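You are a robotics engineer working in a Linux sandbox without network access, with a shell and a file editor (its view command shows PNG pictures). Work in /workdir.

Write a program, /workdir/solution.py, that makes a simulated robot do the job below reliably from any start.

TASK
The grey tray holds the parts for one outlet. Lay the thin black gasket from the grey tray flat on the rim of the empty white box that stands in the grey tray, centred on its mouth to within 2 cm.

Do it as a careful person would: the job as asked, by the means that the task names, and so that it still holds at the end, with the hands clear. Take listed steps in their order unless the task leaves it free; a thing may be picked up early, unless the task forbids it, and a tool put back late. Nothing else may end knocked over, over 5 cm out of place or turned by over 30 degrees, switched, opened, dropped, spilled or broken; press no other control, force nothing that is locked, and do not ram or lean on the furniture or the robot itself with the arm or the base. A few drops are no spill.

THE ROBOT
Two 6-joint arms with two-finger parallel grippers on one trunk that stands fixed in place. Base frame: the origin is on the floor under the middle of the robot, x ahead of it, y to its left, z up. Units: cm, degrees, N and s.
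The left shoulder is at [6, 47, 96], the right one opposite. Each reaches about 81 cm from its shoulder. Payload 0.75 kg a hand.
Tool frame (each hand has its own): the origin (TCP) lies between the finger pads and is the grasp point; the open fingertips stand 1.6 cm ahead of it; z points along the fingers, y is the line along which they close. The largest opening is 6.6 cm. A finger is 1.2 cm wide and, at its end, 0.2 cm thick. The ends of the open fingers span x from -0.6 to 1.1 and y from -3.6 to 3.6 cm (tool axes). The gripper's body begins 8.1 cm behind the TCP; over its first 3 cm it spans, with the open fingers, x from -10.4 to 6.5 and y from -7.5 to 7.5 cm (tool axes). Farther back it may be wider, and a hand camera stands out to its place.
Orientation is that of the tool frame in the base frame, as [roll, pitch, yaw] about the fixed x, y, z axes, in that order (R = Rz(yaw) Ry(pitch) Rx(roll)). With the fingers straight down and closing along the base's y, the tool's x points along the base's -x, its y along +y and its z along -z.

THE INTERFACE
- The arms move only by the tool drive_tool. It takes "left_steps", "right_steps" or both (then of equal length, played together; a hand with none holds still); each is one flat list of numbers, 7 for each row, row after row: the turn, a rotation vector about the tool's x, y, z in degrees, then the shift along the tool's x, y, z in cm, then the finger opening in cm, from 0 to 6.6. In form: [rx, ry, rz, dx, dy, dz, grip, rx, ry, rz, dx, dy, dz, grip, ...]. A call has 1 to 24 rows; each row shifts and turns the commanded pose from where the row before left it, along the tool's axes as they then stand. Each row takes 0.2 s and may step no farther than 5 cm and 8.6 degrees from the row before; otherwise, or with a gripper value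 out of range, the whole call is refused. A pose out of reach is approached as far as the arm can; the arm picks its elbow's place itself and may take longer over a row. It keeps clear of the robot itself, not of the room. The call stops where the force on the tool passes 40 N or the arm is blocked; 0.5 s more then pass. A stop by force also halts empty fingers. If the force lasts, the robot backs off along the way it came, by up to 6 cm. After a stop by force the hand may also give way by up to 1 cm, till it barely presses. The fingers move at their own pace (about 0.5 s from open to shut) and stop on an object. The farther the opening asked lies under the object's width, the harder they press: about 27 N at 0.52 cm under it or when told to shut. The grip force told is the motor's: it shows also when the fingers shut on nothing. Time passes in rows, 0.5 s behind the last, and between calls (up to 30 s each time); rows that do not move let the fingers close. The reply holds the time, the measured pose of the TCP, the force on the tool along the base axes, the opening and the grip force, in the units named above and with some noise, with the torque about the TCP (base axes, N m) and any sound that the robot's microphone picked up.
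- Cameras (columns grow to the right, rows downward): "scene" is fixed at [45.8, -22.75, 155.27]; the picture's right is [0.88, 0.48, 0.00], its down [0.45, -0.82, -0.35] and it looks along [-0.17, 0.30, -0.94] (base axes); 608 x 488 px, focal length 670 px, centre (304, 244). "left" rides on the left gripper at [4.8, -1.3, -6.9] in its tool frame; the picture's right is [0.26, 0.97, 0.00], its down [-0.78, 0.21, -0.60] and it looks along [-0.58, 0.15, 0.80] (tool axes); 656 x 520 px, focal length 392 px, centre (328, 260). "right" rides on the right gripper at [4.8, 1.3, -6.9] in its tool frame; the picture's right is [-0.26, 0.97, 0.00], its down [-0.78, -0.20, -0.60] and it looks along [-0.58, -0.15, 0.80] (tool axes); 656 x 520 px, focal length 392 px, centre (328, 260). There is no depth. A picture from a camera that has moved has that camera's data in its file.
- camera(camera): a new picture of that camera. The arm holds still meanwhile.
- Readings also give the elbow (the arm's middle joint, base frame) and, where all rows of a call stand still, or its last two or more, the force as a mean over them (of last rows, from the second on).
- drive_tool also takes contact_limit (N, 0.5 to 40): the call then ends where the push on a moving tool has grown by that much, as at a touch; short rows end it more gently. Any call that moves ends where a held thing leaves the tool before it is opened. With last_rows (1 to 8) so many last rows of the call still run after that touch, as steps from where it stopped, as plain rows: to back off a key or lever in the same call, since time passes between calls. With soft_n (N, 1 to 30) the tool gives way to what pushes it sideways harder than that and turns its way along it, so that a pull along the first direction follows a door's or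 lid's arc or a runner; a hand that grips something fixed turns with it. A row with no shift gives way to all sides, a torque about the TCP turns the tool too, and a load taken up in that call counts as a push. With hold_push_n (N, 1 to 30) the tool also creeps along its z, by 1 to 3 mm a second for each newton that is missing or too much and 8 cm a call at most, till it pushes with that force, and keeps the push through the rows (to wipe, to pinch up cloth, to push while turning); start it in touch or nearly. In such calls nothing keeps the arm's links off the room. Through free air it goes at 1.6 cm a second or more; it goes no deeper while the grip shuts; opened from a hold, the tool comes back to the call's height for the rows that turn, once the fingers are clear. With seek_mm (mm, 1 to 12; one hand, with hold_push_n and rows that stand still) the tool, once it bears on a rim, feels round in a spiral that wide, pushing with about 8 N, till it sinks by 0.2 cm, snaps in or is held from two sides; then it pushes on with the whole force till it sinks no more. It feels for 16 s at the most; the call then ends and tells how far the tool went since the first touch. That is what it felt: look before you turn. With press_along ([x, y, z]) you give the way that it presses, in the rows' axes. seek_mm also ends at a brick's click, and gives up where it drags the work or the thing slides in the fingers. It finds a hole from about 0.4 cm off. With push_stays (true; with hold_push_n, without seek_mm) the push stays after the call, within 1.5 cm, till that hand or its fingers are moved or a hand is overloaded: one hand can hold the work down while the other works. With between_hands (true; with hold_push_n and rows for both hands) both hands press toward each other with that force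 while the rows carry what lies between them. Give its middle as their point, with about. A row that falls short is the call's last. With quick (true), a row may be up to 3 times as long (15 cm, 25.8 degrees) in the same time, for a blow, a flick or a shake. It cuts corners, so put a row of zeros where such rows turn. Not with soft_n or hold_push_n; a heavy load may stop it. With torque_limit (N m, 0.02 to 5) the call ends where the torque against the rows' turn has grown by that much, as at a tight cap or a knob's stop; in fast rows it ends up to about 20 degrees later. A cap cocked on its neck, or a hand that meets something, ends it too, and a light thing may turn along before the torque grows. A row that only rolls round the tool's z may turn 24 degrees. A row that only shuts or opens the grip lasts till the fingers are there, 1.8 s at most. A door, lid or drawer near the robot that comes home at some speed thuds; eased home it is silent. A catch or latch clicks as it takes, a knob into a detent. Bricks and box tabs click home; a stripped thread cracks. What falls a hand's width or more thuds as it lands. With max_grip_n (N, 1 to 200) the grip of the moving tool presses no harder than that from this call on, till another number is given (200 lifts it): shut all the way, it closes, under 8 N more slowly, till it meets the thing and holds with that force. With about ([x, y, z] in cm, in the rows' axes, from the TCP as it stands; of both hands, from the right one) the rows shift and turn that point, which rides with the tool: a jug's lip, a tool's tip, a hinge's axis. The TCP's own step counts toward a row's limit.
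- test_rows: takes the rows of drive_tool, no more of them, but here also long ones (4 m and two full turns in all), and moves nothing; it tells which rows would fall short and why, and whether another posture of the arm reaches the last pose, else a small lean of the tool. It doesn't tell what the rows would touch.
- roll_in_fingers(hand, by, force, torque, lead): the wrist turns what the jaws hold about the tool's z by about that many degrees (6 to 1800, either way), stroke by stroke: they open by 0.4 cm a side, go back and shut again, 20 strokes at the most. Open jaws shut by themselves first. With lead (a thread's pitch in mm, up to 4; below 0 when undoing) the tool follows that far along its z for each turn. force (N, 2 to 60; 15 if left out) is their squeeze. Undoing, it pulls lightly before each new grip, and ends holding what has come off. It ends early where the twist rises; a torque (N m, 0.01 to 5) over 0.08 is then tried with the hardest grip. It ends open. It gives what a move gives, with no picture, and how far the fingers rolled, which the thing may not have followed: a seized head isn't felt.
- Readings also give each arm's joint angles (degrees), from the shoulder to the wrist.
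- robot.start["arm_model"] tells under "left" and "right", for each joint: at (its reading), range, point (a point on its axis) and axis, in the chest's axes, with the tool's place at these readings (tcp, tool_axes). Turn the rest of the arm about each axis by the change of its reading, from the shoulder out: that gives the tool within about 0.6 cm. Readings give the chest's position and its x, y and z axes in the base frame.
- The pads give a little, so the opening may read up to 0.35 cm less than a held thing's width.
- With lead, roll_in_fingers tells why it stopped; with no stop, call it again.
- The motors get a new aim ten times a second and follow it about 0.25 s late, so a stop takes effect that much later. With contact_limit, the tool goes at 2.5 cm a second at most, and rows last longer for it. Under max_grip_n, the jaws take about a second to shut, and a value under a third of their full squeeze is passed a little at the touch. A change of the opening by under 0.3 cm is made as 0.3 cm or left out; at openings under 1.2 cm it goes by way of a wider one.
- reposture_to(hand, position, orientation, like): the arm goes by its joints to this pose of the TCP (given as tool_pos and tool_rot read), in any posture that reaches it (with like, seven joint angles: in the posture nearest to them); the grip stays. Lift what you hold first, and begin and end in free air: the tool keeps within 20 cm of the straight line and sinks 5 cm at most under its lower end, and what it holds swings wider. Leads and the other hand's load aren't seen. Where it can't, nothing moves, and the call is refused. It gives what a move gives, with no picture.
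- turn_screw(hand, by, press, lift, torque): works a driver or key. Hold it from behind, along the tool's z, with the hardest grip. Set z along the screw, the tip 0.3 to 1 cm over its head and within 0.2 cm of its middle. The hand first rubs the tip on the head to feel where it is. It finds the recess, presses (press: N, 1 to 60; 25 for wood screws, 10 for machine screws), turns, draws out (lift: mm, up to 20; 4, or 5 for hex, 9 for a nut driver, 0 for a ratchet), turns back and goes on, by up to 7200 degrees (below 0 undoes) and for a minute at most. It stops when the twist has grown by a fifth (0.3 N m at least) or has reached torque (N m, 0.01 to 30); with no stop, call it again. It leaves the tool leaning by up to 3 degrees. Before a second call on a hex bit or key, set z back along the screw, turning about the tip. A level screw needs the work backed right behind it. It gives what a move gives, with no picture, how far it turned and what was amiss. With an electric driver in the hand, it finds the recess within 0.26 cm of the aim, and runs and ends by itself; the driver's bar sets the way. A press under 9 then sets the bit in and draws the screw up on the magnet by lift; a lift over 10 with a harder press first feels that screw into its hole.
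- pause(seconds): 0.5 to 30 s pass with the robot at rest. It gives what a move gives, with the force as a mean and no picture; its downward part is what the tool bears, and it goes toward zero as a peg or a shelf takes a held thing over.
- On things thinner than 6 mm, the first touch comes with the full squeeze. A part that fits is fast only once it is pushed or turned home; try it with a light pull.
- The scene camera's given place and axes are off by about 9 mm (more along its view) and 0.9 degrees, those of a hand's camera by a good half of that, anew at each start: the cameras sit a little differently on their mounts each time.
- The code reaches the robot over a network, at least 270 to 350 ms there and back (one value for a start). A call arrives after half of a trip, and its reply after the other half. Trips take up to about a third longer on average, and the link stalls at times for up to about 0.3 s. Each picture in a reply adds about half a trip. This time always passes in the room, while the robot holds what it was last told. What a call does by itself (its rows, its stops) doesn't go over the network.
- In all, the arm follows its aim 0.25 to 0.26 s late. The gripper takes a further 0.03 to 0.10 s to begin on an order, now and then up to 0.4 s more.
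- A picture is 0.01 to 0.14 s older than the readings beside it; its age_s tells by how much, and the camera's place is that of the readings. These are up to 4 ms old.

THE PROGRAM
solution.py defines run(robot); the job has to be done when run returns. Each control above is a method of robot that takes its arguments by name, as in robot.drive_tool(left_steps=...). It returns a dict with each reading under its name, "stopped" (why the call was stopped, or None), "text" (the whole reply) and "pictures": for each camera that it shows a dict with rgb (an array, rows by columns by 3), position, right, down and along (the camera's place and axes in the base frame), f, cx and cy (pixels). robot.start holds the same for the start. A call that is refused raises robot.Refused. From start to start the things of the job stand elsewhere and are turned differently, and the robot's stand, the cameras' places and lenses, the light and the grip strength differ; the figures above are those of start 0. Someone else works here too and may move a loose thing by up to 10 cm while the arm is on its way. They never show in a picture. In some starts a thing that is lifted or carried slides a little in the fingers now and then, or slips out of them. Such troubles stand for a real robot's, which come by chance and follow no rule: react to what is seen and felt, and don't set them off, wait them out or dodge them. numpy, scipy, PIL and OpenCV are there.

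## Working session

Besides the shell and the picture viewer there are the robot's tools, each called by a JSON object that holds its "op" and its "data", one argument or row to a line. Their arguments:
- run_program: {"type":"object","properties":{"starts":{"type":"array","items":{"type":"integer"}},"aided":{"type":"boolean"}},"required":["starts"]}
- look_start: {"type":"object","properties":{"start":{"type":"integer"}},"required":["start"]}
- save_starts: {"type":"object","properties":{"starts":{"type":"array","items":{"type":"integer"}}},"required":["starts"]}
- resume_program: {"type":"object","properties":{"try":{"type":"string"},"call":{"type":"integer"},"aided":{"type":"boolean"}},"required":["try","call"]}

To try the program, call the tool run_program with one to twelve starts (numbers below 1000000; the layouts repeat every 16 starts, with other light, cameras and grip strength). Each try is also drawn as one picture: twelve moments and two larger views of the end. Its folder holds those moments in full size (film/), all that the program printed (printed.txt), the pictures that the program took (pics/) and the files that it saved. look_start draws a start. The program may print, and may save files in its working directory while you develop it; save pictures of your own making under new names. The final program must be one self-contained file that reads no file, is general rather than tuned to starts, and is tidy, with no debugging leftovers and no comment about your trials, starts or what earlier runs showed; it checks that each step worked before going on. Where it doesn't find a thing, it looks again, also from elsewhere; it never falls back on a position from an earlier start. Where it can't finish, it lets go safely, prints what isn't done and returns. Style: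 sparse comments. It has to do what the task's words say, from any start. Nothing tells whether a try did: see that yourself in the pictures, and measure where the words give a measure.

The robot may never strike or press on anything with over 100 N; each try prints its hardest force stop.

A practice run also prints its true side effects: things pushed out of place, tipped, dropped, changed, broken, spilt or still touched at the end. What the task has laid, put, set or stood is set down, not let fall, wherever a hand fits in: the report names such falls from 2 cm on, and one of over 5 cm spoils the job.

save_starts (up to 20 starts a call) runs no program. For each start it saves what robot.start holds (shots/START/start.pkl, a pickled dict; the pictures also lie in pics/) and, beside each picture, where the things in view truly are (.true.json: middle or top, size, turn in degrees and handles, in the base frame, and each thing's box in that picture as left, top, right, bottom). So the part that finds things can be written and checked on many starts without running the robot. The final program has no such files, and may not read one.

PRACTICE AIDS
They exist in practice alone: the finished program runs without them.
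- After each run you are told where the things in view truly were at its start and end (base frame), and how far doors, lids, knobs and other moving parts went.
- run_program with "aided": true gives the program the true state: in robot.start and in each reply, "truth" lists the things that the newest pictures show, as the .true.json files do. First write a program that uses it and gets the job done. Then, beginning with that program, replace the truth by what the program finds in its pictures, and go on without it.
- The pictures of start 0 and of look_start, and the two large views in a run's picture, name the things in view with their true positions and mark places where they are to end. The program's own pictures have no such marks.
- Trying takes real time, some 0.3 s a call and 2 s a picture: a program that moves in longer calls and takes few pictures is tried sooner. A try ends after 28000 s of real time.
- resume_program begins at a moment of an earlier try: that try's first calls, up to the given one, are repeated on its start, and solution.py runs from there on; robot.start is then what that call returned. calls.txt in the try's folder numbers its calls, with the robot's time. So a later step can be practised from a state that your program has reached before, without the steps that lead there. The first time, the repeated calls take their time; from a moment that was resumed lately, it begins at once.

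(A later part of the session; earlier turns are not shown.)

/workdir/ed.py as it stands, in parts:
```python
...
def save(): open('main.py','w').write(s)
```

```bash
cd /workdir && sed -n 1,520p solution.py
```

```text
"""Lay the gasket on the rim of the white box. Units: cm, degrees; poses are 4x4 matrices."""
from collections import namedtuple
from itertools import product

import cv2
import numpy as np
from scipy.ndimage import map_coordinates
from scipy.spatial import cKDTree
from scipy.spatial.transform import Rotation

UP, LEVEL = np.array([0.0, 0.0, 1.0]), np.array([1.0, 1.0, 0.0])

# The parts
HALF, BORE, THICK = 2.5, 2.07, 0.1
MOUTH, BOSS, BOX_HEIGHT, SOCKET_HEIGHT = 2.27, 1.9, 4.2, 3.7

# The robot
JOINTS = [0, 1, 3, 4, 5, 6]
PARKED = np.array([15.0, 5.0, 85.0, 0.0, 90.0, 15.0])
SAG = np.array([0, -0.8, 0.2, 0, -0.25, 0])
DEAD_BAND = np.array([0.13, 1.2, 0.3, 0.15, 0.25, 0.2])
GIVE = 0.38  # pressed down on something, the hand slides outward by this share of the depth
TIP_Z, TIP_FRONT, TIP_BACK = 1.6, 0.665, -0.335
KNUCKLE = ((1.9, -4.0), (2.9, -5.1), (2.9, -5.6), (0, -5.6))
WIDE, NARROW, AJAR, PINCH, SHUT = 6.6, 1.5, 0.5, 0.18, 0.0
WORK_AREA = np.array([38.0, 0.0, -15.0])  # middle of the space that is searched, from between the shoulders

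LEAN_COSTS = {-24: 12, -21: 10, -18: 8, 0: 0, 15: 7, 18: 6.5, 21: 5, 24: 5.4, 27: 6, 30: 7, 33: 8}
CLEARANCE, FLAT, ATTEMPTS = 1.3, 10, 12

Fit = namedtuple("Fit", "pose match seen")
Plan = namedtuple("Plan", "cost arm hold")


class Stuck(Exception):
    """The job can't go on."""


def rot(vector):
    return Rotation.from_rotvec(vector, degrees=True).as_matrix()


def rotvec(matrix):
    return Rotation.from_matrix(matrix).as_rotvec(degrees=True)


def frame(turn=(0, 0, 0), at=(0, 0, 0)):
    pose = np.eye(4)
    pose[:3, :3] = rot(turn) if np.ndim(turn) == 1 else turn
    pose[:3, 3] = at
    return pose


def inv(pose):
    return frame(pose[:3, :3].T, -pose[:3, :3].T @ pose[:3, 3])


def apply(pose, points):
    return np.asarray(points) @ pose[:3, :3].T + pose[:3, 3]


def unit(vectors):
    return vectors / (np.linalg.norm(vectors, axis=-1, keepdims=True) + 1e-12)


def raised(pose, height):
    return frame(at=height * UP) @ pose


def distance(a, b):
    return np.linalg.norm(a[:3, 3] - b[:3, 3])


def angle(a, b):
    return np.linalg.norm(rotvec(a[:3, :3].T @ b[:3, :3]))


def tilt(pose):
    return np.degrees(np.arccos(np.clip(pose[2, 2], -1, 1)))


def righting(normal):
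    """The least turn that makes this direction vertical."""
    return rot(unit(np.cross(normal, UP)) * np.degrees(np.arccos(np.clip(unit(normal)[2], -1, 1))))


def lowest(pose, points):
    return apply(pose, points)[:, 2].min()


def quarters(pose):
    return [pose @ frame(90 * k * UP) for k in range(4)]


def like(pose, other):
    """Of a square part's four equal poses, the one nearest to the other pose."""
    return min(quarters(pose), key=lambda option: angle(option, other))


# ---------------------------------------------------------------- shapes

Outline = namedtuple("Outline", "points tangents normals thickness")  # normals point from dark to bright


def arc(centre, radius, first, last, count, outward):
    angles = np.radians(first + (last - first) * (np.arange(count) + 0.5) / count)
    rays = np.c_[np.cos(angles), np.sin(angles)]
    return np.c_[np.add(centre, radius * rays), outward * rays]


def line(first, last, count, normal):
    return np.c_[np.linspace(first, last, count), np.tile(normal, (count, 1))]


def fourfold(pieces, thickness):
    quarter = np.vstack(pieces)
    turns = [pose[:3, :2].T for pose in quarters(np.eye(4))]
    points = np.vstack([quarter[:, :2] @ turn for turn in turns])
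    normals = np.vstack([quarter[:, 2:] @ turn for turn in turns])
    return Outline(points, np.cross(UP, normals), normals, thickness)


GASKET = fourfold([line((HALF, -1.85), (HALF, 1.85), 16, (1, 0)), arc((1.95, 1.95), 0.55, 0, 90, 5, 1),
                   arc((0, 0), BORE, 0, 90, 16, -1), arc((BOSS, BOSS), 0.21, 0, 360, 6, -1)], THICK)
RIM = fourfold([line((HALF, -1.95), (HALF, 1.95), 12, (-1, 0)), arc((2.05, 2.05), 0.45, 0, 90, 3, -1),
                line((MOUTH, -1.35), (MOUTH, 1.35), 12, (1, 0)), arc((BOSS, BOSS), 0.38, 180, 270, 4, -1),
                line((1.52, 1.9), (1.52, 2.12), 3, (1, 0)), line((1.9, 1.52), (2.12, 1.52), 3, (0, 1)),
                arc((BOSS, BOSS), 0.11, 0, 360, 4, 1)], 0.0)


def finger_section(back, width, side):
    """Corners of a finger this far behind its tip: inner front, inner back, outer back, outer front."""
    front, rear = TIP_FRONT + 0.201 * back, TIP_BACK - 0.35 * back
    inner, outer = side * (width / 2 + 0.096 * back), side * (width / 2 + 0.167 + 0.443 * back)
    return np.c_[[front, rear, rear, front], [inner, inner, outer, outer], np.full(4, TIP_Z - back)]


def finger_outline(width):
    points, tangents, normals = [], [], []
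    for side in (-1, 1):
        tip, near, far = (finger_section(back, width, side) for back in (0, 2.5, 4))
        for first, last, normal, count in ((tip[0], tip[1], (0, -side, 0), 10), (tip[1], far[1], (0, -side, 0), 20),
                                           (tip[3], near[3], (1, 0, 0), 20)):
            points += list(np.linspace(first, last, count + 2)[1:-1])
            tangents += [unit(last - first)] * count
            normals += [normal] * count
    return Outline(np.array(points), np.array(tangents), np.array(normals, float), 0.0)


def finger_hulls(width):
    hulls = []
    for side in (-1, 1):
        hulls.append(np.vstack([finger_section(0, width, side), finger_section(7, width, side)]))
        hulls.append(np.array([(x, side * (width / 2 + y), z) for y in (0.3, 5) for x, z in KNUCKLE]))
    return hulls


def hand_points(width):
    fingers = [finger_section(back, width, side) for side in (-1, 1) for back in np.arange(0, 7, 0.7)]
    knuckles = [(x, y, z) for x, z in KNUCKLE for y in np.linspace(-1, 1, 7) * (width / 2 + 3.5)]
    camera = product((4.0, 5.3, 6.5), (-2.5, -1.3, 0, 1.3, 2.5), (-6.3,))
    body = product((-4, 0, 4), np.linspace(-7.5, 7.5, 7), (-8.1,))
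    motor = product((-10.4, -8.5, -6.5), (-2.5, 0, 2.5), (-8.1,))
    return np.vstack(fingers + [list(part) for part in (knuckles, camera, body, motor)])


# ---------------------------------------------------------------- seeing

LOOSE = (1, 1, 3, 8, 8, 8)


def camera_pose(picture):
    return frame(rotvec(np.column_stack([picture["right"], picture["down"], picture["along"]])), picture["position"])


def sample(image, pixels):
    return map_coordinates(image, [pixels[..., 1], pixels[..., 0]], order=1)


def edge_field(grey, blur):
    smooth = cv2.GaussianBlur(np.log(grey + 15), (0, 0), blur)
    dx, dy = cv2.Sobel(smooth, -1, 1, 0) / 8, cv2.Sobel(smooth, -1, 0, 1) / 8
    size = np.hypot(dx, dy) + 0.06 / blur
    return dx / size, dy / size


def correlate(field, points, normals):
    cells = np.round(points).astype(int)
    half = np.abs(cells).max()
    kernel = np.zeros((2 * half + 1, 2 * half + 1, 2), np.float32)
    np.add.at(kernel, (cells[:, 1] + half, cells[:, 0] + half), normals)
    return sum(cv2.filter2D(field[k], -1, kernel[..., k], borderType=cv2.BORDER_CONSTANT) for k in range(2))


class View:
    """One picture, in which outlines of known shape are found and measured."""

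    def __init__(self, picture, pose=None):
        self.pose = camera_pose(picture) if pose is None else pose
        self.f, self.centre = picture["f"], np.array([picture["cx"], picture["cy"]]) - 0.5
        self.rgb = np.asarray(picture["rgb"], np.float32)
        self.grey = cv2.GaussianBlur(self.rgb.mean(axis=2), (0, 0), 0.7)
        self.free = np.ones(self.grey.shape, np.float32)

    @property
    def eye(self):
        return self.pose[:3, 3]

    def project(self, points):
        local = (points - self.eye) @ self.pose[:3, :3]
        return self.f * local[..., :2] / np.maximum(local[..., 2:], 0.1) + self.centre

    def on_level(self, pixels, z):
        rays = np.c_[(pixels - self.centre) / self.f, np.ones(len(pixels))] @ self.pose[:3, :3].T
        return self.eye + rays * (z - self.eye[2]) / np.minimum(rays[:, 2:], -1e-3)

    def region(self, points):
        mask = np.zeros(self.grey.shape, np.uint8)
        return cv2.fillConvexPoly(mask, cv2.convexHull(np.round(self.project(points)).astype(np.int32)), 1)

    def hide(self, mask):
        self.free[cv2.dilate(mask, np.ones((7, 7), np.uint8)) > 0] = 0

    def hide_gasket(self, pose):
        points = apply(pose, GASKET.points)
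        bore = np.linalg.norm(GASKET.points, axis=1) < BORE + 0.01
        self.hide(self.region(points) & ~self.region(points[bore]))

    def hide_box(self, rim, gasket):
        """Hide the box where it can stand in front of the gasket."""
        if apply(gasket, GASKET.points)[:, 2].max() < rim[2, 3] - BOX_HEIGHT + 1.5:
            top = apply(rim, 1.1 * RIM.points)
            self.hide(self.region(np.vstack([top, top - BOX_HEIGHT * UP])))

    def colour(self, points):
        pixels = self.project(points)
        pixels = pixels[sample(self.free, pixels) > 0.99]
        if not len(pixels):
            return np.ones(3)
        return np.array([np.median(sample(self.rgb[..., k], pixels)) for k in range(3)]) + 1

    def edges(self, outline, pose):
        """Points, pixels and crosswise directions of an outline in one pose or in many."""
        turn = np.swapaxes(pose[..., :3, :3], -1, -2)
        points, normals = outline.points @ turn + pose[..., None, :3, 3], outline.normals @ turn
        facing = np.sign(np.sum(normals * (self.eye - points), axis=-1, keepdims=True))
        points = points - facing * outline.thickness / 2 * pose[..., None, :3, 2]
        pixels = self.project(points)
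        across = unit((self.project(points + 0.01 * outline.tangents @ turn) - pixels)[..., ::-1] * [-1, 1])
        outward = np.sum(across * (self.project(points + 0.01 * normals) - pixels), axis=-1, keepdims=True)
        return points, pixels, across * np.sign(outward)

    def offsets(self, pixels, across, reach):
        """How far across from each pixel the nearest dark-to-bright edge lies."""
        steps = np.arange(-reach - 1, reach + 1.01, 0.5)
        grid = pixels[:, None] + steps[None, :, None] * across[:, None]
        profile, free = sample(self.grey, grid), sample(self.free, grid) > 0.99
        slope = (profile[:, 2:] - profile[:, :-2]) * (free[:, 2:] & free[:, :-2])
        steps, middle = steps[2:-2], slope[:, 1:-1]
        peaks = (middle >= slope[:, 2:]) & (middle >= slope[:, :-2]) & (middle > 1.8)
        best = np.argmax(peaks * np.sqrt(np.abs(middle)) * np.exp(-0.7 * (steps / reach) ** 2), axis=1)
        rows = np.arange(len(pixels))
        before, peak, after = (slope[rows, best + k] for k in range(3))
        offset = steps[best] + 0.25 * (after - before) / np.maximum(2 * peak - before - after, 1e-3)
        visible = free[:, free.shape[1] // 2]
        return offset, peaks[rows, best] & visible, visible

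    def fit(self, outline, guess, spread):
        """Robust fit of a pose, and of the edges' bloom, within about spread (3 shifts, 3 turns) of the guess."""
        state, pose = np.zeros(7), guess
        prior = np.diag(1 / np.r_[spread, 0.3] ** 2)
        first = np.clip(0.25 * self.f / np.linalg.norm(apply(guess, outline.points[0]) - self.eye), 2.5, 8)
        for reach in np.round(2 * np.r_[np.geomspace(first, 2, 6), 2, 2]) / 2:
            points, pixels, across = self.edges(outline, pose)
            offset, found, visible = self.offsets(pixels, across, reach)
            motions = list(np.eye(3)) + [np.radians(np.cross(axis, points - pose[:3, 3])) for axis in np.eye(3)]
            rates = [np.sum((self.project(points + 0.01 * m) - pixels) * across, axis=1) / 0.01 for m in motions]
            jacobian = np.column_stack(rates + [np.ones(len(points))])
            miss, step = np.where(found, offset - state[6], 0), np.zeros(7)
            for scale in (reach / 2, reach / 3, reach / 4):
                weighted = jacobian.T * found / (1 + ((miss - jacobian @ step) / scale) ** 2) ** 2 / (reach / 3) ** 2
                step = np.linalg.solve(weighted @ jacobian + prior, weighted @ miss - prior @ state)
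            state += step
            pose = frame(rot(state[3:6]) @ guess[:3, :3], guess[:3, 3] + state[:3])
        good = found & (np.abs(miss - jacobian @ step) < 0.8)
        offset, flipped, _ = self.offsets(pixels, -across, 2)  # against a still darker ground an edge flips
        credit = np.maximum(good, 0.7 * (flipped & (np.abs(offset) < 0.8)))
        return Fit(pose, credit.sum() / max(visible.sum(), 1), visible.mean())

    def best_fits(self, outline, guesses, spread, match, seen):
        fits = [self.fit(outline, guess, spread) for guess in guesses]
        fits = [fit for fit in fits if fit.match >= match and fit.seen >= seen]
        return sorted(fits, key=lambda fit: -(fit.match - 0.3) * fit.seen)

    def likeliest(self, outline, poses, count):
        """The poses that the picture's edges agree with best."""
        _, pixels, across = self.edges(outline, poses)
        field = np.stack([sample(part * self.free, pixels) for part in edge_field(self.grey, 2.5)], axis=-1)
        return poses[np.argsort(-np.sum(field * across, axis=(1, 2)))[:count]]

    def scan(self, outline, plane, span, lifts=(0,), count=3):
        """Likely poses of a square part within span of a plane's origin: count of them for each lift off the plane."""
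        cell = 0.12
        ticks = np.arange(-span, span, cell)
        grid = np.stack(np.meshgrid(ticks, ticks), axis=-1) @ plane[:3, :2].T + plane[:3, 3]
        pixels = self.project(grid).astype(np.float32)
        blur = 0.4 * cell * self.f / distance(plane, self.pose)
        flat = cv2.remap(cv2.GaussianBlur(self.grey, (0, 0), blur), pixels, None, cv2.INTER_LINEAR)
        free = cv2.erode(cv2.remap(self.free, pixels, None, cv2.INTER_NEAREST), np.ones((3, 3), np.uint8))
        field = [part * free for part in edge_field(flat, 0.8)]
        height = (self.eye - plane[:3, 3]) @ plane[:3, 2]
        turns, poses = rot(np.outer(range(0, 90, 6), UP)), []
        for scale in height / (height - np.array(lifts)):
            points = scale / cell * outline.points
            scores = np.array([correlate(field, points @ turn[:2].T, outline.normals @ turn[:2].T) for turn in turns])
            best = scores.max(axis=0)
            for _ in range(count):
                row, column = np.unravel_index(best.argmax(), best.shape)
                turn = turns[scores[:, row, column].argmax()]
                poses.append(frame(plane[:3, :3] @ turn, self.eye + (grid[row, column] - self.eye) / scale))
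                cv2.circle(best, (int(column), int(row)), 8, 0, -1)
        return poses

    def find_rim(self, near, span, lifts, seen=0.6):
        """The rim of an open white box that doesn't stand in a carton."""
        guesses = self.scan(RIM, frame(at=near), span, lifts)
        for fit in self.best_fits(RIM, guesses, (1, 1, 3, 4, 4, 8), 0.72, seen):
            white = self.colour(apply(fit.pose, RIM.points + 0.1 * RIM.normals))
            ground = self.colour(apply(fit.pose, 4.3 * unit(RIM.points) - BOX_HEIGHT * UP))
            if warmth(ground) < warmth(white) + 0.2:
                return fit.pose
        return None

    def black_part(self, fits):
        """The first of these fits of the gasket that isn't the blue socket's flange and doesn't lie in a carton."""
        for fit in fits:
            body = self.colour(apply(fit.pose, GASKET.points - 0.15 * GASKET.normals))
            ground = self.colour(apply(fit.pose, 1.4 * unit(GASKET.points)))
            if warmth(body) > -0.45 and warmth(ground) < 0.35:
                at = fit.pose[:3, 3]  # the tilt that is mirrored in the line of sight looks much the same
                mirrored = self.fit(GASKET, frame(rot(180 * unit(self.eye - at)) @ fit.pose[:3, :3], at), LOOSE)
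                return mirrored.pose if mirrored.match > fit.match + 0.07 else fit.pose
        return None

    def find_gasket(self, near, span, lifts):
        guesses = self.scan(GASKET, frame(at=near), span, lifts)
        return self.black_part(self.best_fits(GASKET, guesses, LOOSE, 0.7, 0.5))

    def find_leaning_gasket(self, near):
        guesses = []
        for slope, heading in product((28, 48, 66, 83), range(0, 360, 20)):
            turn = rot(heading * UP) @ rot([slope, 0, 0])
            if unit(self.eye - near) @ turn[:, 2] > 0.35:
                for offset in np.arange(-4, 4, 0.07 * (self.eye - near) @ turn[:, 2]):
                    guesses += self.scan(GASKET, frame(turn, near + offset * turn[:, 2]), 7.5, count=1)
        spread = (1, 1, 2, 12, 12, 12)
        guesses = [self.fit(GASKET, guess, spread).pose for guess in self.likeliest(GASKET, np.array(guesses), 60)]
        return self.black_part(self.best_fits(GASKET, guesses, spread, 0.72, 0.7))

    def blue_spots(self, z):
        red, green, blue = cv2.GaussianBlur(self.rgb, (0, 0), 1.5).transpose(2, 0, 1)
        rows, columns = np.nonzero((blue > 1.4 * np.maximum(red, green) + 8)[::3, ::3])
        return self.on_level(3.0 * np.c_[columns, rows], z)

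    def clutter_spots(self, gasket, floor):
        """Edges on the floor around the gasket: tray wall, screws and the like."""
        mask = (np.hypot(*edge_field(self.grey, 1.5)) > 0.5) & (self.free > 0)
        mask &= self.region(apply(gasket, 1.13 * GASKET.points)) == 0
        rows, columns = np.nonzero(mask[::2, ::2])
        return self.on_level(2.0 * np.c_[columns, rows], floor + 0.45)


def warmth(colour):
    return np.log(colour[0] / colour[2])


# ---------------------------------------------------------------- moving

class Chain:
    """Kinematics of one arm."""

    def __init__(self, start, hand):
        model = start["arm_model"][hand]
        chest = frame(rotvec(np.array(start["chest axes"]).T), start["chest position"])
        self.home = np.array(model["at"])[JOINTS]
        self.limits = np.array(model["range"])[JOINTS]
        self.points = apply(chest, model["point"])[JOINTS]
        self.axes = unit(np.array(model["axis"])[JOINTS] @ chest[:3, :3].T)
        self.tool = chest @ frame(rotvec(np.array(model["tool_axes"]).T), model["tcp"])
        self.shoulder, self.wrist = self.points[1], apply(inv(self.tool), self.points[4])
        self.length = np.linalg.norm(self.points[[1, 4]] - self.points[2], axis=1).sum()

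    def forward(self, angles):
        pose, points, axes = np.eye(4), [], []
        for turn, point, axis in zip(rot(self.axes * (angles - self.home)[:, None]), self.points, self.axes):
            points.append(apply(pose, point))
            axes.append(pose[:3, :3] @ axis)
            pose = pose @ frame(turn, point - turn @ point)
        return pose @ self.tool, np.array(points), np.array(axes)

    def spare_reach(self, pose):
        return self.length - np.linalg.norm(apply(pose, self.wrist) - self.shoulder)

    def solve(self, goal, seed):
        if self.spare_reach(goal) < 0.1:
            return None
        angles = np.array(seed, float)
        pose, _, axes = self.forward(angles)
        angles[5] += rotvec(goal[:3, :3] @ pose[:3, :3].T) @ axes[5]
        for _ in range(40):
            pose, points, axes = self.forward(angles)
            miss = np.r_[goal[:3, 3] - pose[:3, 3], 0.3 * rotvec(goal[:3, :3] @ pose[:3, :3].T)]
            if np.abs(miss).max() < 2e-3:
                return (angles + 180) % 360 - 180
            jacobian = np.hstack([np.radians(np.cross(axes, pose[:3, 3] - points)), 0.3 * axes]).T
            step = np.linalg.solve(jacobian.T @ jacobian + 1e-5 * np.eye(6), jacobian.T @ miss)
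            angles += step * min(1.0, 15 / np.abs(step).max())
        return None


class Arm:
    """One arm and its camera. Its poses are the readings, turned by the correction that the pictures give."""

    def __init__(self, robot, hand):
        self.robot, self.hand = robot, hand
        self.chain = Chain(robot.start, hand)
        self.correction = np.eye(3)
        self.read(robot.start)
        self.command, self.corrected_at = self.reading, self.angles
        self.mount = inv(self.reading) @ camera_pose(robot.start["pictures"][hand])
        self.calibrated = False
        self.sag = SAG.copy()  # the command has to lead a joint by its sag +- its dead band

    def read(self, reply):
        turn = Rotation.from_euler("xyz", reply[self.hand + "_tool_rot"], degrees=True)
        self.reading = frame(turn.as_matrix(), reply[self.hand + "_tool_pos"])
        self.width, self.squeeze = reply[self.hand + "_grip_width"], reply[self.hand + "_grip_force"]
        told = np.array(reply[self.hand + "_joint angles"])[JOINTS]
        solved = self.chain.solve(self.reading, told)
        self.angles = told if solved is None else solved

    @property
    def pose(self):
        return frame(self.correction @ self.reading[:3, :3], self.reading[:3, 3])

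    @property
    def holding(self):
        return self.squeeze > 2 and 0.14 < self.width < 0.75

    @property
    def inward(self):
        return unit((self.chain.shoulder - self.reading[:3, 3]) * LEVEL)

    def angles_for(self, goal):
        angles = self.chain.solve(frame(self.correction.T @ goal[:3, :3], goal[:3, 3]), self.chain.home)
        low, high = self.chain.limits.T
        if angles is None or (angles < low + 4).any() or (angles > high - 4).any() or angles[2] < 28:
            return None
        return angles

    def strain(self, goal, start=None, easy_roll=70):
        """Cost of a pose: a stretched arm reads its own friction as a force, and joints need room for corrections."""
        angles = self.angles_for(goal)
        if angles is None:
            return np.inf
        roll = 0 if start is None else angles[5] - start[5]
        return (max(0, 66 - angles[2]) / 10) ** 3 + (max(0, abs(angles[5]) - 150) / 8) ** 2 + (roll / easy_roll) ** 2

    def dip(self, start, goal, points):
        """How far the lowest of these points on the tool sinks, between two poses, under its height at either."""
        ends = [self.angles_for(pose) for pose in (start, goal)]
        if any(angles is None for angles in ends):
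            return 0
        heights = [lowest(self.chain.forward(angles)[0], points) for angles in np.linspace(*ends, 11)]
        return min(heights[0], heights[-1]) - min(heights)

    def drive(self, poses, grip):
        rows, last = [], self.command
        for pose, opening in zip(poses, np.broadcast_to(grip, len(poses))):
            step = inv(last) @ pose
            rows += [*rotvec(step[:3, :3]), *step[:3, 3], opening]
            last = pose
        try:
            reply = self.robot.drive_tool(**{self.hand + "_steps": [float(value) for value in rows]})
        except self.robot.Refused:
            return False
        self.read(reply)
        whole = not reply["stopped"] and "out of reach" not in reply["text"]
        self.command = last if whole else self.reading
        return whole

    def rest(self, grip, press=0):
        """Set the fingers, with the command eased to where the hand is or, by press, below that."""
        self.drive([raised(self.chain.forward(self.angles + self.sag)[0], -press)] * 3, grip)

    def swing(self, goal, grip, pace, touching=False, widen=0.0):
        """Go to these joint angles: take up each joint's dead band, travel, then slacken so that nothing creeps."""
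        for _ in range(8):
            travel = goal - self.angles
            turning = max(abs(travel[[0, 3, 5]]).sum(), abs(travel).max())
            rows = max(distance(self.chain.forward(goal)[0], self.reading) / pace, turning / min(4.5, 6 * pace), 3)
            share = min(1.0, 20 / rows)
            travel, rows = share * travel, min(20, int(np.ceil(rows)))
            end, way = self.angles + travel, np.sign(travel) * (np.abs(travel) > 0.04)
            eased = np.r_[0.5 - 0.5 * np.cos(np.linspace(0, np.pi, rows + 1)), 1, 1]
            path = [self.angles + part * travel + way * DEAD_BAND for part in eased] + [end]
            poses = [self.chain.forward(angles + self.sag)[0] for angles in path]
            if not self.drive(poses, np.minimum(grip + widen * np.r_[eased, 1] ** 1.5, WIDE)):
                return False
            if not touching:
                self.sag += 0.45 * np.abs(way) * np.clip(end - self.angles, -1, 1)
            if share == 1:
                return True
        return False

    def move(self, goal, grip, pace=0.5, within=0.5):
        """Go to a pose in free air, at about pace cm a row."""
        angles, stops = self.angles_for(goal), 0
        if angles is None:
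            return False
```

```bash
cd /workdir && sed -n 520,1100p solution.py
```

```text
            return False
        for _ in range(3):
            stops += not self.swing(angles, grip, pace)
            if stops > 1 or (grip <= PINCH and not self.holding):
                return False
            if distance(self.pose, goal) < within and angle(self.pose, goal) < 4:
                return True
            pace /= 2
        return distance(self.pose, goal) < within + 0.5

    def touch(self, goal, grip, beyond=0.0, widen=0.0):
        """Ease toward a pose that lies on a surface, or so far beyond it."""
        angles = self.angles_for(frame(at=GIVE * max(beyond, 0) * self.inward) @ goal)
        return angles is not None and self.swing(angles, grip, 0.15, touching=True, widen=widen)

    def rise(self, z, grip):
        """Lift the TCP to this height, drawing it toward the shoulder where the reach asks for that."""
        height = z - self.pose[2, 3]
        if height > 0.3:
            goals = [frame(at=height * (UP + slant * self.inward)) @ self.pose for slant in (0, 0.15, 0.3, 0.6)]
            self.move(min(goals, key=lambda goal: max(self.strain(goal), 3)), grip, pace=0.8, within=1)

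    def park(self):
        for _ in range(3):
            if np.abs(self.angles - PARKED).max() < 5 or self.swing(PARKED, WIDE, 2.5):
                return
        raise Stuck(f"the {self.hand} arm can't move aside")

    def calibrate(self, picture):
        """Find how the camera sits on the hand from the outline of the open fingers."""
        view, fingers = View(picture, self.mount), finger_outline(self.width)
        fingers = fingers._replace(points=fingers.points - view.eye)
        across, along = np.arange(-1.4, 1.41, 0.1), np.arange(-1.5, 1.51, 0.25)
        shifts = np.array([(0, 0, 0), *product(across, across, along)])
        poses = np.tile(np.eye(4), (len(shifts), 1, 1))
        poses[:, :3, 3] = apply(self.mount, shifts)
        fits = view.best_fits(fingers, view.likeliest(fingers, poses, 4), (0.5,) * 6, 0.75, 0.9)
        if fits:
            self.mount = frame(at=view.eye) @ inv(fits[0].pose) @ self.mount
            self.calibrated = True

    def view(self, picture, pose, width):
        view = View(picture, pose @ self.mount)
        for hull in finger_hulls(width):
            view.hide(view.region(apply(pose, hull)))
        return view

    def outlook(self, width):
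        """What the fingers leave in sight, in the tool's frame."""
        return self.view(self.robot.start["pictures"][self.hand], np.eye(4), width)

    def look(self):
        picture = self.robot.camera(camera=self.hand)["pictures"][self.hand]
        if not self.calibrated:
            self.calibrate(picture)
        return self.view(picture, self.pose, self.width)

    def lookouts(self, points, side=None):
        """Unlike poses that show these points between the open fingers, from above or from a side, the best first."""
        view = self.outlook(WIDE)
        clear = cv2.erode(view.free, np.ones((61, 61), np.uint8), borderType=cv2.BORDER_CONSTANT, borderValue=0)
        target, ray = points.mean(axis=0), self.mount[:3, :3] @ unit(np.array([0, -0.15, 1]))
        slants = range(0, 41, 10) if side is None else (38,)
        axis = unit(np.cross(UP, self.chain.shoulder - target if side is None else side))
        options = []
        for yaw, slant in product(range(0, 360, 30), slants):
            turn = rot(slant * axis) @ rot(yaw * UP) @ rot([180, 0, 0]) @ righting(ray)
            pose = frame(turn, target - turn @ (self.mount[:3, 3] + 24 * ray))
            if tilt(pose) > 130:
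                hidden = 1 - sample(clear, view.project(apply(inv(pose), points))).mean()
                options.append((self.strain(pose, self.corrected_at, 110) + 20 * hidden + slant / 8, pose))
        poses = []
        for cost, pose in sorted(options, key=lambda option: option[0]):
            if cost < 20 and all(angle(pose, other) > 45 for other in poses):
                poses.append(pose)
        return poses


# ---------------------------------------------------------------- the job

def tips_down(lean):
    """The tool's pose, closing along y, with the lowest stretch of its fingertips on the ground at the origin."""
    turn = rot([180, 0, 0]) @ rot([0, lean, 0])
    edge = TIP_BACK if lean > 0 else TIP_FRONT
    contact = edge + (0.5 if lean > 0 else -0.5) * min(1, 4 / max(abs(lean), 1))
    return frame(turn, [-turn[0] @ [contact, 0, TIP_Z], 0, -turn[2] @ [edge, 0, TIP_Z]])


def holds():
    """Poses of the tool in the gasket's frame, astride the middle of a wall, with their costs."""
    for wall, yaw, (lean, cost) in product(quarters(np.eye(4)), (-90, 90), LEAN_COSTS.items()):
        yield wall @ frame(yaw * UP, [(HALF + BORE) / 2, 0, -THICK / 2]) @ tips_down(lean), cost


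def astride(hold, aside):
    """Whether fingers that stand so far aside of a hold still have the wall's narrow middle between them."""
    return abs(aside @ hold[:3, 0]) < 0.2 and abs(aside @ hold[:3, 1]) < 0.33


class Job:
    def __init__(self, robot):
        self.robot = robot
        self.arms = [Arm(robot, "left"), Arm(robot, "right")]
        self.ahead = np.mean([arm.chain.shoulder for arm in self.arms], axis=0) + WORK_AREA
        self.arm = None
        self.rim = self.gasket = None
        self.rim_in_sight = False
        self.grasp = self.held = None  # the tool's pose as it took the gasket; the gasket's pose in the tool
        self.socket = self.clutter = np.zeros((0, 3))
        self.failed = []

    @property
    def floor(self):
        return self.rim[2, 3] - BOX_HEIGHT

    def off_box(self):
        return unit((self.gasket[:3, 3] - self.rim[:3, 3]) * LEVEL)

    def use(self, arm):
        if self.arm is not None and arm is not self.arm:
            self.clear()
        for other in self.arms:
            if other is not arm:
                other.park()
        self.arm = arm

    def clear(self):
        if self.rim is not None:
            self.arm.rise(self.rim[2, 3] + 7, WIDE if self.arm.width > 2 * NARROW else NARROW)

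    def overview(self, picture):
        """Find both parts roughly with the scene camera."""
        view = View(picture)
        rim = view.find_rim(self.ahead, 30, np.arange(-8, 9, 4))
        gasket = None if rim is None else view.find_gasket(rim[:3, 3] - BOX_HEIGHT * UP, 21, (-2, 2))
        if gasket is None:
            return False
        self.rim, self.gasket = (frame(righting(pose[:3, 2]) @ pose[:3, :3], pose[:3, 3]) for pose in (rim, gasket))
        self.gasket[:3, 3] = view.on_level(view.project(gasket[None, :3, 3]), self.floor)[0]
        self.note_obstacles(view)
        return True

    def note_obstacles(self, view):
        self.socket = view.blue_spots(self.floor + SOCKET_HEIGHT - 1)
        self.clutter = view.clutter_spots(self.gasket, self.floor)

    def survey(self, spot=None):
        """Measure both parts with the hand camera, around a spot or where they were last seen."""
        self.clear()
        if spot is None:
            points = np.vstack([apply(self.rim, RIM.points), apply(self.gasket, GASKET.points)])
            faces = sorted((face[:3, 0] for face in quarters(self.rim)), key=lambda side: -side @ self.off_box())
            above = self.arm.lookouts(points)
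            poses = above[:1] + [pose for side in faces for pose in self.arm.lookouts(points, side)[:1]] + above[1:2]
        else:
            points = spot + RIM.points
            poses = self.arm.lookouts(points)[:1]
        for pose in poses:
            if self.arm.move(pose, WIDE, pace=1.6, within=3):
                view = self.arm.look()
                if self.arm.calibrated and self.measure(view, points.mean(axis=0)):
                    return True
        return False

    def measure(self, view, near):
        steps, level = (6, near[2]) if self.rim is None else (2, self.rim[2, 3])
        rim = view.find_rim(np.r_[near[:2], level], 17, 1.2 * np.arange(-steps, steps + 1))
        if rim is not None:
            rim = self.correct(view, righting(rim[:3, 2])) @ rim
            level = rim[2, 3]
        elif self.rim is None:
            return False
        gasket = view.find_gasket(np.r_[near[:2], level], 17, np.arange(-5.3, 1.3, 1.08))
        if gasket is None and self.gasket is not None:
            gasket = view.find_leaning_gasket(np.r_[self.gasket[:2, 3], level - BOX_HEIGHT / 2])
        if gasket is None:
            if rim is not None:
                self.shift_with(rim)
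            return False
        if rim is None:
            rim, gasket = self.rim_past(view, gasket)
        elif tilt(gasket) < 3.5:
            change = self.correct(view, self.twist(rim, gasket) @ righting(rim[:3, 2] + gasket[:3, 2]))
            rim, gasket = change @ rim, change @ gasket
        self.rim_in_sight = rim is not None
        self.rim, self.gasket = rim if self.rim_in_sight else self.rim, gasket
        self.note_obstacles(view)
        return self.rim_in_sight or self.seated()

    def shift_with(self, rim):
        """Take a new measure of the rim, with the unseen gasket in its old place beside it."""
        if self.gasket is not None:
            rim = like(rim, self.rim)
            self.gasket = rim @ inv(self.rim) @ self.gasket
        self.rim = rim

    def correct(self, view, turn):
        """Turn the hand's believed pose, and the view with it, about the TCP."""
        before = self.arm.pose
        self.arm.correction, self.arm.corrected_at = turn @ self.arm.correction, self.arm.angles
        change = self.arm.pose @ inv(before)
        view.pose = change @ view.pose
        return change

    def twist(self, rim, gasket):
        """The turn about the vertical that brings both parts back to how they were seen before, if there is one."""
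        if self.gasket is None:
            return np.eye(3)
        pairs = (rim, self.rim), (gasket, self.gasket)
        first, second = (rotvec(old[:3, :3] @ like(new, old)[:3, :3].T)[2] for new, old in pairs)
        return rot((first + second) / 2 * UP) if abs(first - second) < 1.5 and abs(first) < 10 else np.eye(3)

    def rim_past(self, view, gasket):
        """The rim, from the part of it that the gasket leaves in sight, and the gasket."""
        view.hide_gasket(gasket)
        if tilt(gasket) > FLAT or gasket[2, 3] < self.rim[2, 3] - 1.5:
            return view.find_rim(self.rim[:3, 3], 9, (-1.2, 0, 1.2), seen=0.3), gasket
        if tilt(gasket) > 3.5:
            gasket = self.correct(view, righting(gasket[:3, 2])) @ gasket
        guesses = view.scan(RIM, raised(gasket, -THICK / 2), 8)
        fits = view.best_fits(RIM, guesses, (1, 1, 0.1, 0.5, 0.5, 8), 0.7, 0.3)
        return fits[0].pose if fits else None, gasket

    def find_parts(self):
        if self.gasket is not None:
            for arm in sorted(self.arms, key=lambda arm: arm is not self.arm):
                self.use(arm)
                if self.survey():
                    return
        self.use(None)
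        if self.overview(self.robot.camera(camera="scene")["pictures"]["scene"]):
            self.use(self.plan_pick(self.arms).arm)
            if self.survey():
                return
        for arm, aside, forward in product(self.arms, (4, 16), (2, -8, 12)):
            self.use(arm)
            if self.survey(self.ahead + [forward, np.sign(arm.chain.shoulder[1]) * aside, 0]):
                return
        raise Stuck("the box and the gasket can't both be found")

    def seated(self):
        """With the rim all covered, its place is known only from another posture, and so less exactly."""
        offset, limit = self.gasket[:3, 3] - self.rim[:3, 3], 1.3 if self.rim_in_sight else 2
        return np.hypot(*offset[:2]) < limit and abs(offset[2]) < BOX_HEIGHT / 2 and tilt(self.gasket) < FLAT

    def best_seat(self, arm, hold, start):
        """Cost and pose of the gasket's best seat on the rim."""
        seats = quarters(raised(self.rim, THICK / 2))
        costs = [arm.strain(raised(seat @ hold, 1), start) for seat in seats]
        return min(costs), seats[int(np.argmin(costs))]

    def hidden(self, camera):
        """The share of the gasket that the box hides from a camera."""
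        points, eye = apply(inv(self.rim) @ self.gasket, GASKET.points), apply(inv(self.rim), camera[:3, 3])
        crossings = eye + (points - eye) * eye[2] / (eye[2] - points[:, 2:])
        return np.mean((points[:, 2] < -1) & (np.abs(crossings).max(axis=1) < 1.1 * HALF))

    def plan_pick(self, arms):
        """Choose the arm and the hold that keep clear of the other parts and reach both places with ease."""
        ticks = np.linspace(-HALF, HALF, 21)
        box = apply(self.rim, list(product(ticks, ticks, [0])))
        columns = [(cKDTree(spots[:, :2]), self.floor + height, weight) for spots, height, weight in
                   ((box, BOX_HEIGHT, 30), (self.socket, SOCKET_HEIGHT, 30), (self.clutter, 0.8, 6)) if len(spots)]
        nearest = min(arms, key=lambda arm: np.linalg.norm(arm.chain.shoulder - self.gasket[:3, 3]))
        hand, best = hand_points(NARROW), Plan(np.inf, nearest, None)
        headroom = self.floor - 0.5 + np.minimum(0.4 * (TIP_Z - hand[:, 2]), 2.9)
        ground = lowest(self.gasket, GASKET.points) - THICK
        for hold, cost in holds():
            tool = self.gasket @ hold
            points = apply(tool, hand)
            if tilt(tool) < 140 or (points[:, 2] < headroom).any():
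                continue
            cost += (max(0, 155 - tilt(tool)) / 5) ** 2 + 250 * max(0, ground - points[:, 2].min())
            cost += 7 * sum(distance(tool, other) < 1.5 and angle(tool, other) < 60 for other in self.failed)
            for tree, top, weight in columns:
                gap = np.hypot(tree.query(points[:, :2])[0], np.maximum(points[:, 2] - top, 0)).min()
                cost += weight * max(0, 1 - gap / 0.9) ** 2
            for arm in arms:
                total = cost + 2 * (arm is not self.arm) + 100 * max(0, self.hidden(tool @ arm.mount) - 0.1) ** 2
                if total < best.cost:
                    total += arm.strain(raised(tool, 4))
                if total < best.cost:
                    total += self.best_seat(arm, hold, arm.angles_for(raised(tool, 4)))[0]
                    best = min(best, Plan(total, arm, hold), key=lambda plan: plan.cost)
        return best

    def track_rim(self, view):
        guesses = view.scan(RIM, self.rim, 6, (-0.4, 0, 0.4), count=2) + [self.rim]
        fits = view.best_fits(RIM, guesses, (1, 1, 0.3, 0.5, 0.5, 8), 0.65, 0.2)
        return like(fits[0].pose, self.rim) if fits else None

    def track_gasket(self, view, slack):
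        """Measure the lying gasket again; False if it isn't within slack of where it was."""
        view.hide_box(self.rim, self.gasket)
        guesses = view.scan(GASKET, self.gasket, 5, count=2) + [self.gasket]
        fits = view.best_fits(GASKET, guesses, (1, 1, 0.4, 1, 1, 8), 0.7, 0.25)
        if not fits or distance(fits[0].pose, self.gasket) > slack:
            return False
        self.rim = frame(at=fits[0].pose[:3, 3] - self.gasket[:3, 3]) @ self.rim
        self.gasket = like(fits[0].pose, self.gasket)
        return True

    def approach(self, goal, grip, slack):
        """Come to a pose over the gasket and see that both parts are still there."""
        if not self.arm.move(goal, grip, pace=slack - 0.4, within=0.4 * slack):
            return False
        view = self.arm.look()
        rim = self.track_rim(view)
        in_sight = sample(view.free, view.project(apply(self.rim, RIM.points))).mean()
        return self.track_gasket(view, slack) and (in_sight < 0.6 or (rim is not None and distance(rim, self.rim) < 1))

    def touch_down(self, hold, aside):
        """Lower the fingertips till the camera shows them as deep as the gasket's underside; how far aside they are."""
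        arm, tips, short = self.arm, [(TIP_BACK, 0, TIP_Z), (TIP_FRONT, 0, TIP_Z)], np.inf
        if not arm.touch(self.gasket @ frame(at=aside) @ hold, NARROW):
            return None
        for depth in (0.55, 0.8, 1.1):
            goal = self.gasket @ frame(at=aside - depth * UP) @ hold
            beyond = lowest(self.gasket, GASKET.points) - lowest(goal, tips)
            if not (arm.touch(goal, NARROW, beyond) and self.track_gasket(arm.look(), 1.2)):
                return None
            actual, before = inv(self.gasket) @ arm.pose, short
            aside = (apply(actual, tips) - apply(hold, tips)).mean(axis=0) * LEVEL
            short = lowest(actual, tips) - lowest(hold, tips)
            if not (0.02 + 0.14 * abs(hold[2, 0]) < short < before - 0.03 and astride(hold, aside)):
                break
        return aside

    def pick(self, hold):
        arm, lead = self.arm, np.zeros(3)
        near = self.gasket @ raised(hold, 1.5)
        height = max(self.rim[2, 3] + 1.8 - lowest(near, hand_points(WIDE)), 1.5)
        if not self.approach(raised(near, height), WIDE, 1.7):
            return False
        arm.rest(NARROW)
        for _ in range(4):
            if not self.approach(self.gasket @ raised(hold, 1.5), NARROW, 0.8):
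                return False
            aside = self.touch_down(hold, lead)
            if aside is None:
                return False
            if not astride(hold, aside):
                lead = lead - 0.6 * aside
            elif self.lift(hold):
                return True
            else:
                self.put_back()
        return False

    def lift(self, hold):
        """Pinch lightly and tighten only in the air: a full squeeze can wedge the gasket under the fingertips."""
        arm = self.arm
        arm.rest(PINCH, press=0.45)
        self.grasp, self.held = arm.pose, inv(hold)
        if not (arm.holding and arm.move(frame(at=0.3 * self.off_box() + 1.2 * UP) @ arm.pose, PINCH, pace=0.2)):
            return False
        arm.rest(SHUT)
        return arm.holding and self.track_held(arm.look())

    def track_held(self, view):
        """Measure how the gasket sits in the fingers."""
        changes = np.random.default_rng(0).normal(size=(3000, 6)) * [0.3, 0.06, 0.1, 4, 10, 5]
        changes[0] = 0
        poses = np.tile(np.eye(4), (len(changes), 1, 1))
        poses[:, :3, 3], poses[:, :3, :3] = changes[:, :3], rot(changes[:, 3:])
        poses = self.arm.pose @ frame(at=TIP_Z * UP) @ poses @ frame(at=-TIP_Z * UP) @ self.held
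        guesses = [poses[0], *view.likeliest(GASKET, poses, 6)]
        fits = view.best_fits(GASKET, guesses, (0.5, 0.5, 0.5, 10, 10, 10), 0.55, 0.2)
        if fits:
            self.held = inv(self.arm.pose) @ fits[0].pose
        return bool(fits)

    def carry(self, gasket, **options):
        return self.arm.move(gasket @ inv(self.held), SHUT, **options)

    def sight_rim(self, seat, height):
        """Hold the gasket beside its seat, so that the camera sees the rim past it, and measure both."""
        view = self.arm.outlook(self.arm.width)
        view.hide_gasket(self.held)
        clear = cv2.GaussianBlur(view.free, (0, 0), 6)

        def worth(spot):
            pixels = view.project(apply(self.held @ inv(spot) @ self.rim, RIM.points))
            return min(sample(clear, pixels).mean(), 0.55) - 0.1 * distance(spot, over)

        over = raised(seat, height)
        spots = [frame(at=rot(yaw * UP)[0] * aside) @ over for yaw in range(0, 360, 20) for aside in (1, 1.4, 1.8)]
        if not self.carry(max(spots, key=worth), pace=0.8):
            return None
        view = self.arm.look()
        self.track_held(view)
        view.hide_gasket(self.arm.pose @ self.held)
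        return self.track_rim(view)

    def place(self):
        arm = self.arm
        points = np.vstack([apply(self.held, GASKET.points), TIP_Z * UP])
        over = raised(arm.pose, max(0.3, self.rim[2, 3] + CLEARANCE - lowest(arm.pose, points)))
        seat = self.best_seat(arm, inv(self.held), arm.angles)[1]
        dip = arm.dip(over, raised(seat @ inv(self.held), CLEARANCE), points)
        if not arm.move(raised(over, dip), SHUT, within=0.4):
            return False
        for _ in range(3):
            rim = self.sight_rim(seat, CLEARANCE + dip)
            if rim is None:
                return False
            shift, self.rim = distance(rim, self.rim), rim
            seat = like(raised(rim, THICK / 2), seat)
            if shift < 1.2:
                break
        if not self.carry(raised(seat, 0.7), pace=0.3, within=0.3):
            return False
        self.track_held(arm.look())
        if not arm.touch(raised(seat, -0.1) @ inv(self.held), SHUT) and arm.holding:
            return False
        self.let_go()
        return True

    def let_go(self):
        arm = self.arm
        self.gasket, self.held = arm.pose @ self.held, None
        arm.rest(NARROW)
        arm.move(raised(arm.pose, 1.5), NARROW, pace=0.25, within=0.7)

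    def put_back(self):
        """Set the gasket down where it was taken, unless it has slipped out."""
        arm = self.arm
        if arm.holding and distance(arm.pose, self.grasp) > 0.3:
            over = raised(self.grasp, max(arm.pose[2, 3] - self.grasp[2, 3], 1))
            if distance(over, arm.pose) > 1:
                arm.move(raised(arm.pose, 1), SHUT)
                arm.move(raised(over, 1), SHUT)
            if arm.holding and arm.move(raised(self.grasp, 1), SHUT):
                arm.touch(self.grasp, SHUT)
        self.let_go()

    def overtop(self):
        """How far a gasket that stands on the floor reaches over the rim."""
        return np.ptp(apply(self.gasket, GASKET.points)[:, 2]) - BOX_HEIGHT

    def plan_topple(self, arms):
        """Choose the arm and the pose, in the rim's frame, with the fingers behind the top of a standing gasket."""
        points, normal = apply(self.gasket, GASKET.points), self.gasket[:3, 2]
        top = (points[points[:, 2] > points[:, 2].max() - 0.4].mean(axis=0) - self.rim[:3, 3]) * LEVEL
        away = unit(normal * LEVEL) * np.sign(normal @ (self.off_box() if np.linalg.norm(top) < 4.5 else UP))
        behind = self.rim[:3, 3] + top - away + max(self.overtop() / 2, self.overtop() - 0.7) * UP
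        plans = []
        for arm, side, yaw, lean in product(arms, (-1, 1), (-20, 0, 20), range(-20, 41, 10)):
            pose = frame(np.c_[side * np.cross(away, UP), side * away, UP] @ rot(yaw * UP), behind) @ tips_down(lean)
            cost = arm.strain(raised(pose, 2.5)) + 3 * (arm is not self.arm) + abs(yaw) / 8 + ((lean - 10) / 15) ** 2
            plans.append(Plan(cost, arm, inv(self.rim) @ pose if cost < np.inf else None))
        return min(plans, key=lambda plan: plan.cost)

    def topple(self, hold):
        """Lay a standing gasket down: bring the fingers behind its top, just over the rim, and open them."""
        arm = self.arm
        if not arm.move(raised(self.rim @ hold, 2.8), WIDE, pace=1.2, within=0.6):
            return
        view = arm.look()
        view.hide_gasket(self.gasket)
        rim = view.find_rim(self.rim[:3, 3], 6, (-1.2, -0.6, 0, 0.6, 1.2), seen=0.4)
        if rim is None or distance(rim, self.rim) > 2.5:
            return
        self.shift_with(rim)
        for height, pace, within in ((1.8, 0.5, 0.4), (0.4, 0.4, 0.3), (0, 0.2, 0.15)):
            if not arm.move(raised(self.rim @ hold, height), AJAR, pace, within):
                return
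        points, away = apply(self.gasket, GASKET.points), unit(self.gasket[:3, 2] * LEVEL)
        away *= np.sign(away @ (self.gasket - arm.pose)[:3, 3])
        height, overhang = np.ptp(points[:, 2]), np.ptp(points @ away)
        climb = np.hypot(height, overhang) - height
        if climb > 0.2:  # the hand has to rise with the top edge, or the gasket jams and shoves the tray
            arm.touch(raised(arm.pose, 1.15 * climb), AJAR, widen=WIDE - AJAR)
        else:
            arm.rest(WIDE)
        if overhang > 2.1:
            arm.move(frame(at=(overhang - 1.8) * away) @ arm.pose, WIDE, pace=0.3)

    def choose(self, planner):
        """The planner's best hold. An arm that takes over first measures the parts with its own camera."""
        plan = planner(self.arms)
        if plan.arm is not self.arm:
            self.use(plan.arm)
            self.survey((self.rim + self.gasket)[:3, 3] / 2)
            plan = planner([self.arm])
        if plan.hold is None:
            raise Stuck("no arm reaches both the gasket and the box")
        return plan.hold

    def attempt(self):
        standing = self.overtop() > 0.35 and distance(self.gasket, self.rim) > HALF
        if standing and self.plan_pick(self.arms).cost > np.interp(tilt(self.gasket), (60, 68), (50, 20)):
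            return self.topple(self.choose(self.plan_topple))
        hold = self.choose(self.plan_pick)
        tool = self.gasket @ hold
        if not (self.pick(hold) and self.place()):
            self.failed.append(tool)
            if self.held is not None:
                self.put_back()

    def work(self):
        if self.overview(self.robot.start["pictures"]["scene"]):
            self.use(self.plan_pick(self.arms).arm)
        self.find_parts()
        for _ in range(ATTEMPTS):
            if self.seated():
                break
            self.attempt()
            self.find_parts()
        if not self.seated():
            raise Stuck(f"{ATTEMPTS} attempts at it have failed")

    def withdraw(self):
        if self.held is not None:
            self.put_back()
        if self.arm is not None:
            self.clear()


def run(robot):
    job = Job(robot)
    try:
        job.work()
        print("Done: the gasket lies flat on the rim of the box.")
    except Stuck as trouble:
        print(f"Not done: the gasket isn't laid on the box, as {trouble}.")
    finally:
        job.withdraw()
```

```bash
cd /workdir && ls runs/027_start41 runs/027_start41/pics && python3 -c "
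from PIL import Image
import glob
fs=sorted(glob.glob('runs/027_start41/pics/*.png'))
print(fs)
ims=[Image.open(f).convert('RGB').resize((492,390)) for f in fs]
W=4
H=(len(ims)+W-1)//W
sheet=Image.new('RGB',(492*W,390*H))
for i,im in enumerate(ims): sheet.paste(im,(492*(i%W),390*(i//W)))
sheet.save('sheet_027_41.png')
"
```

```text
runs/027_start41:
calls.txt
film
film.png
pics
printed.txt
solution.py

runs/027_start41/pics:
000_left.json
000_left.png
000_right.json
000_right.png
000_scene.json
000_scene.png
006_left.json
006_left.png
014_right.json
014_right.png
021_right.json
021_right.png
025_right.json
025_right.png
029_right.json
029_right.png
034_right.json
034_right.png
040_right.json
040_right.png
043_right.json
043_right.png
053_right.json
053_right.png
['runs/027_start41/pics/000_left.png', 'runs/027_start41/pics/000_right.png', 'runs/027_start41/pics/000_scene.png', 'runs/027_start41/pics/006_left.png', 'runs/027_start41/pics/014_right.png', 'runs/027_start41/pics/021_right.png', 'runs/027_start41/pics/025_right.png', 'runs/027_start41/pics/029_right.png', 'runs/027_start41/pics/034_right.png', 'runs/027_start41/pics/040_right.png', 'runs/027_start41/pics/043_right.png', 'runs/027_start41/pics/053_right.png']
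```

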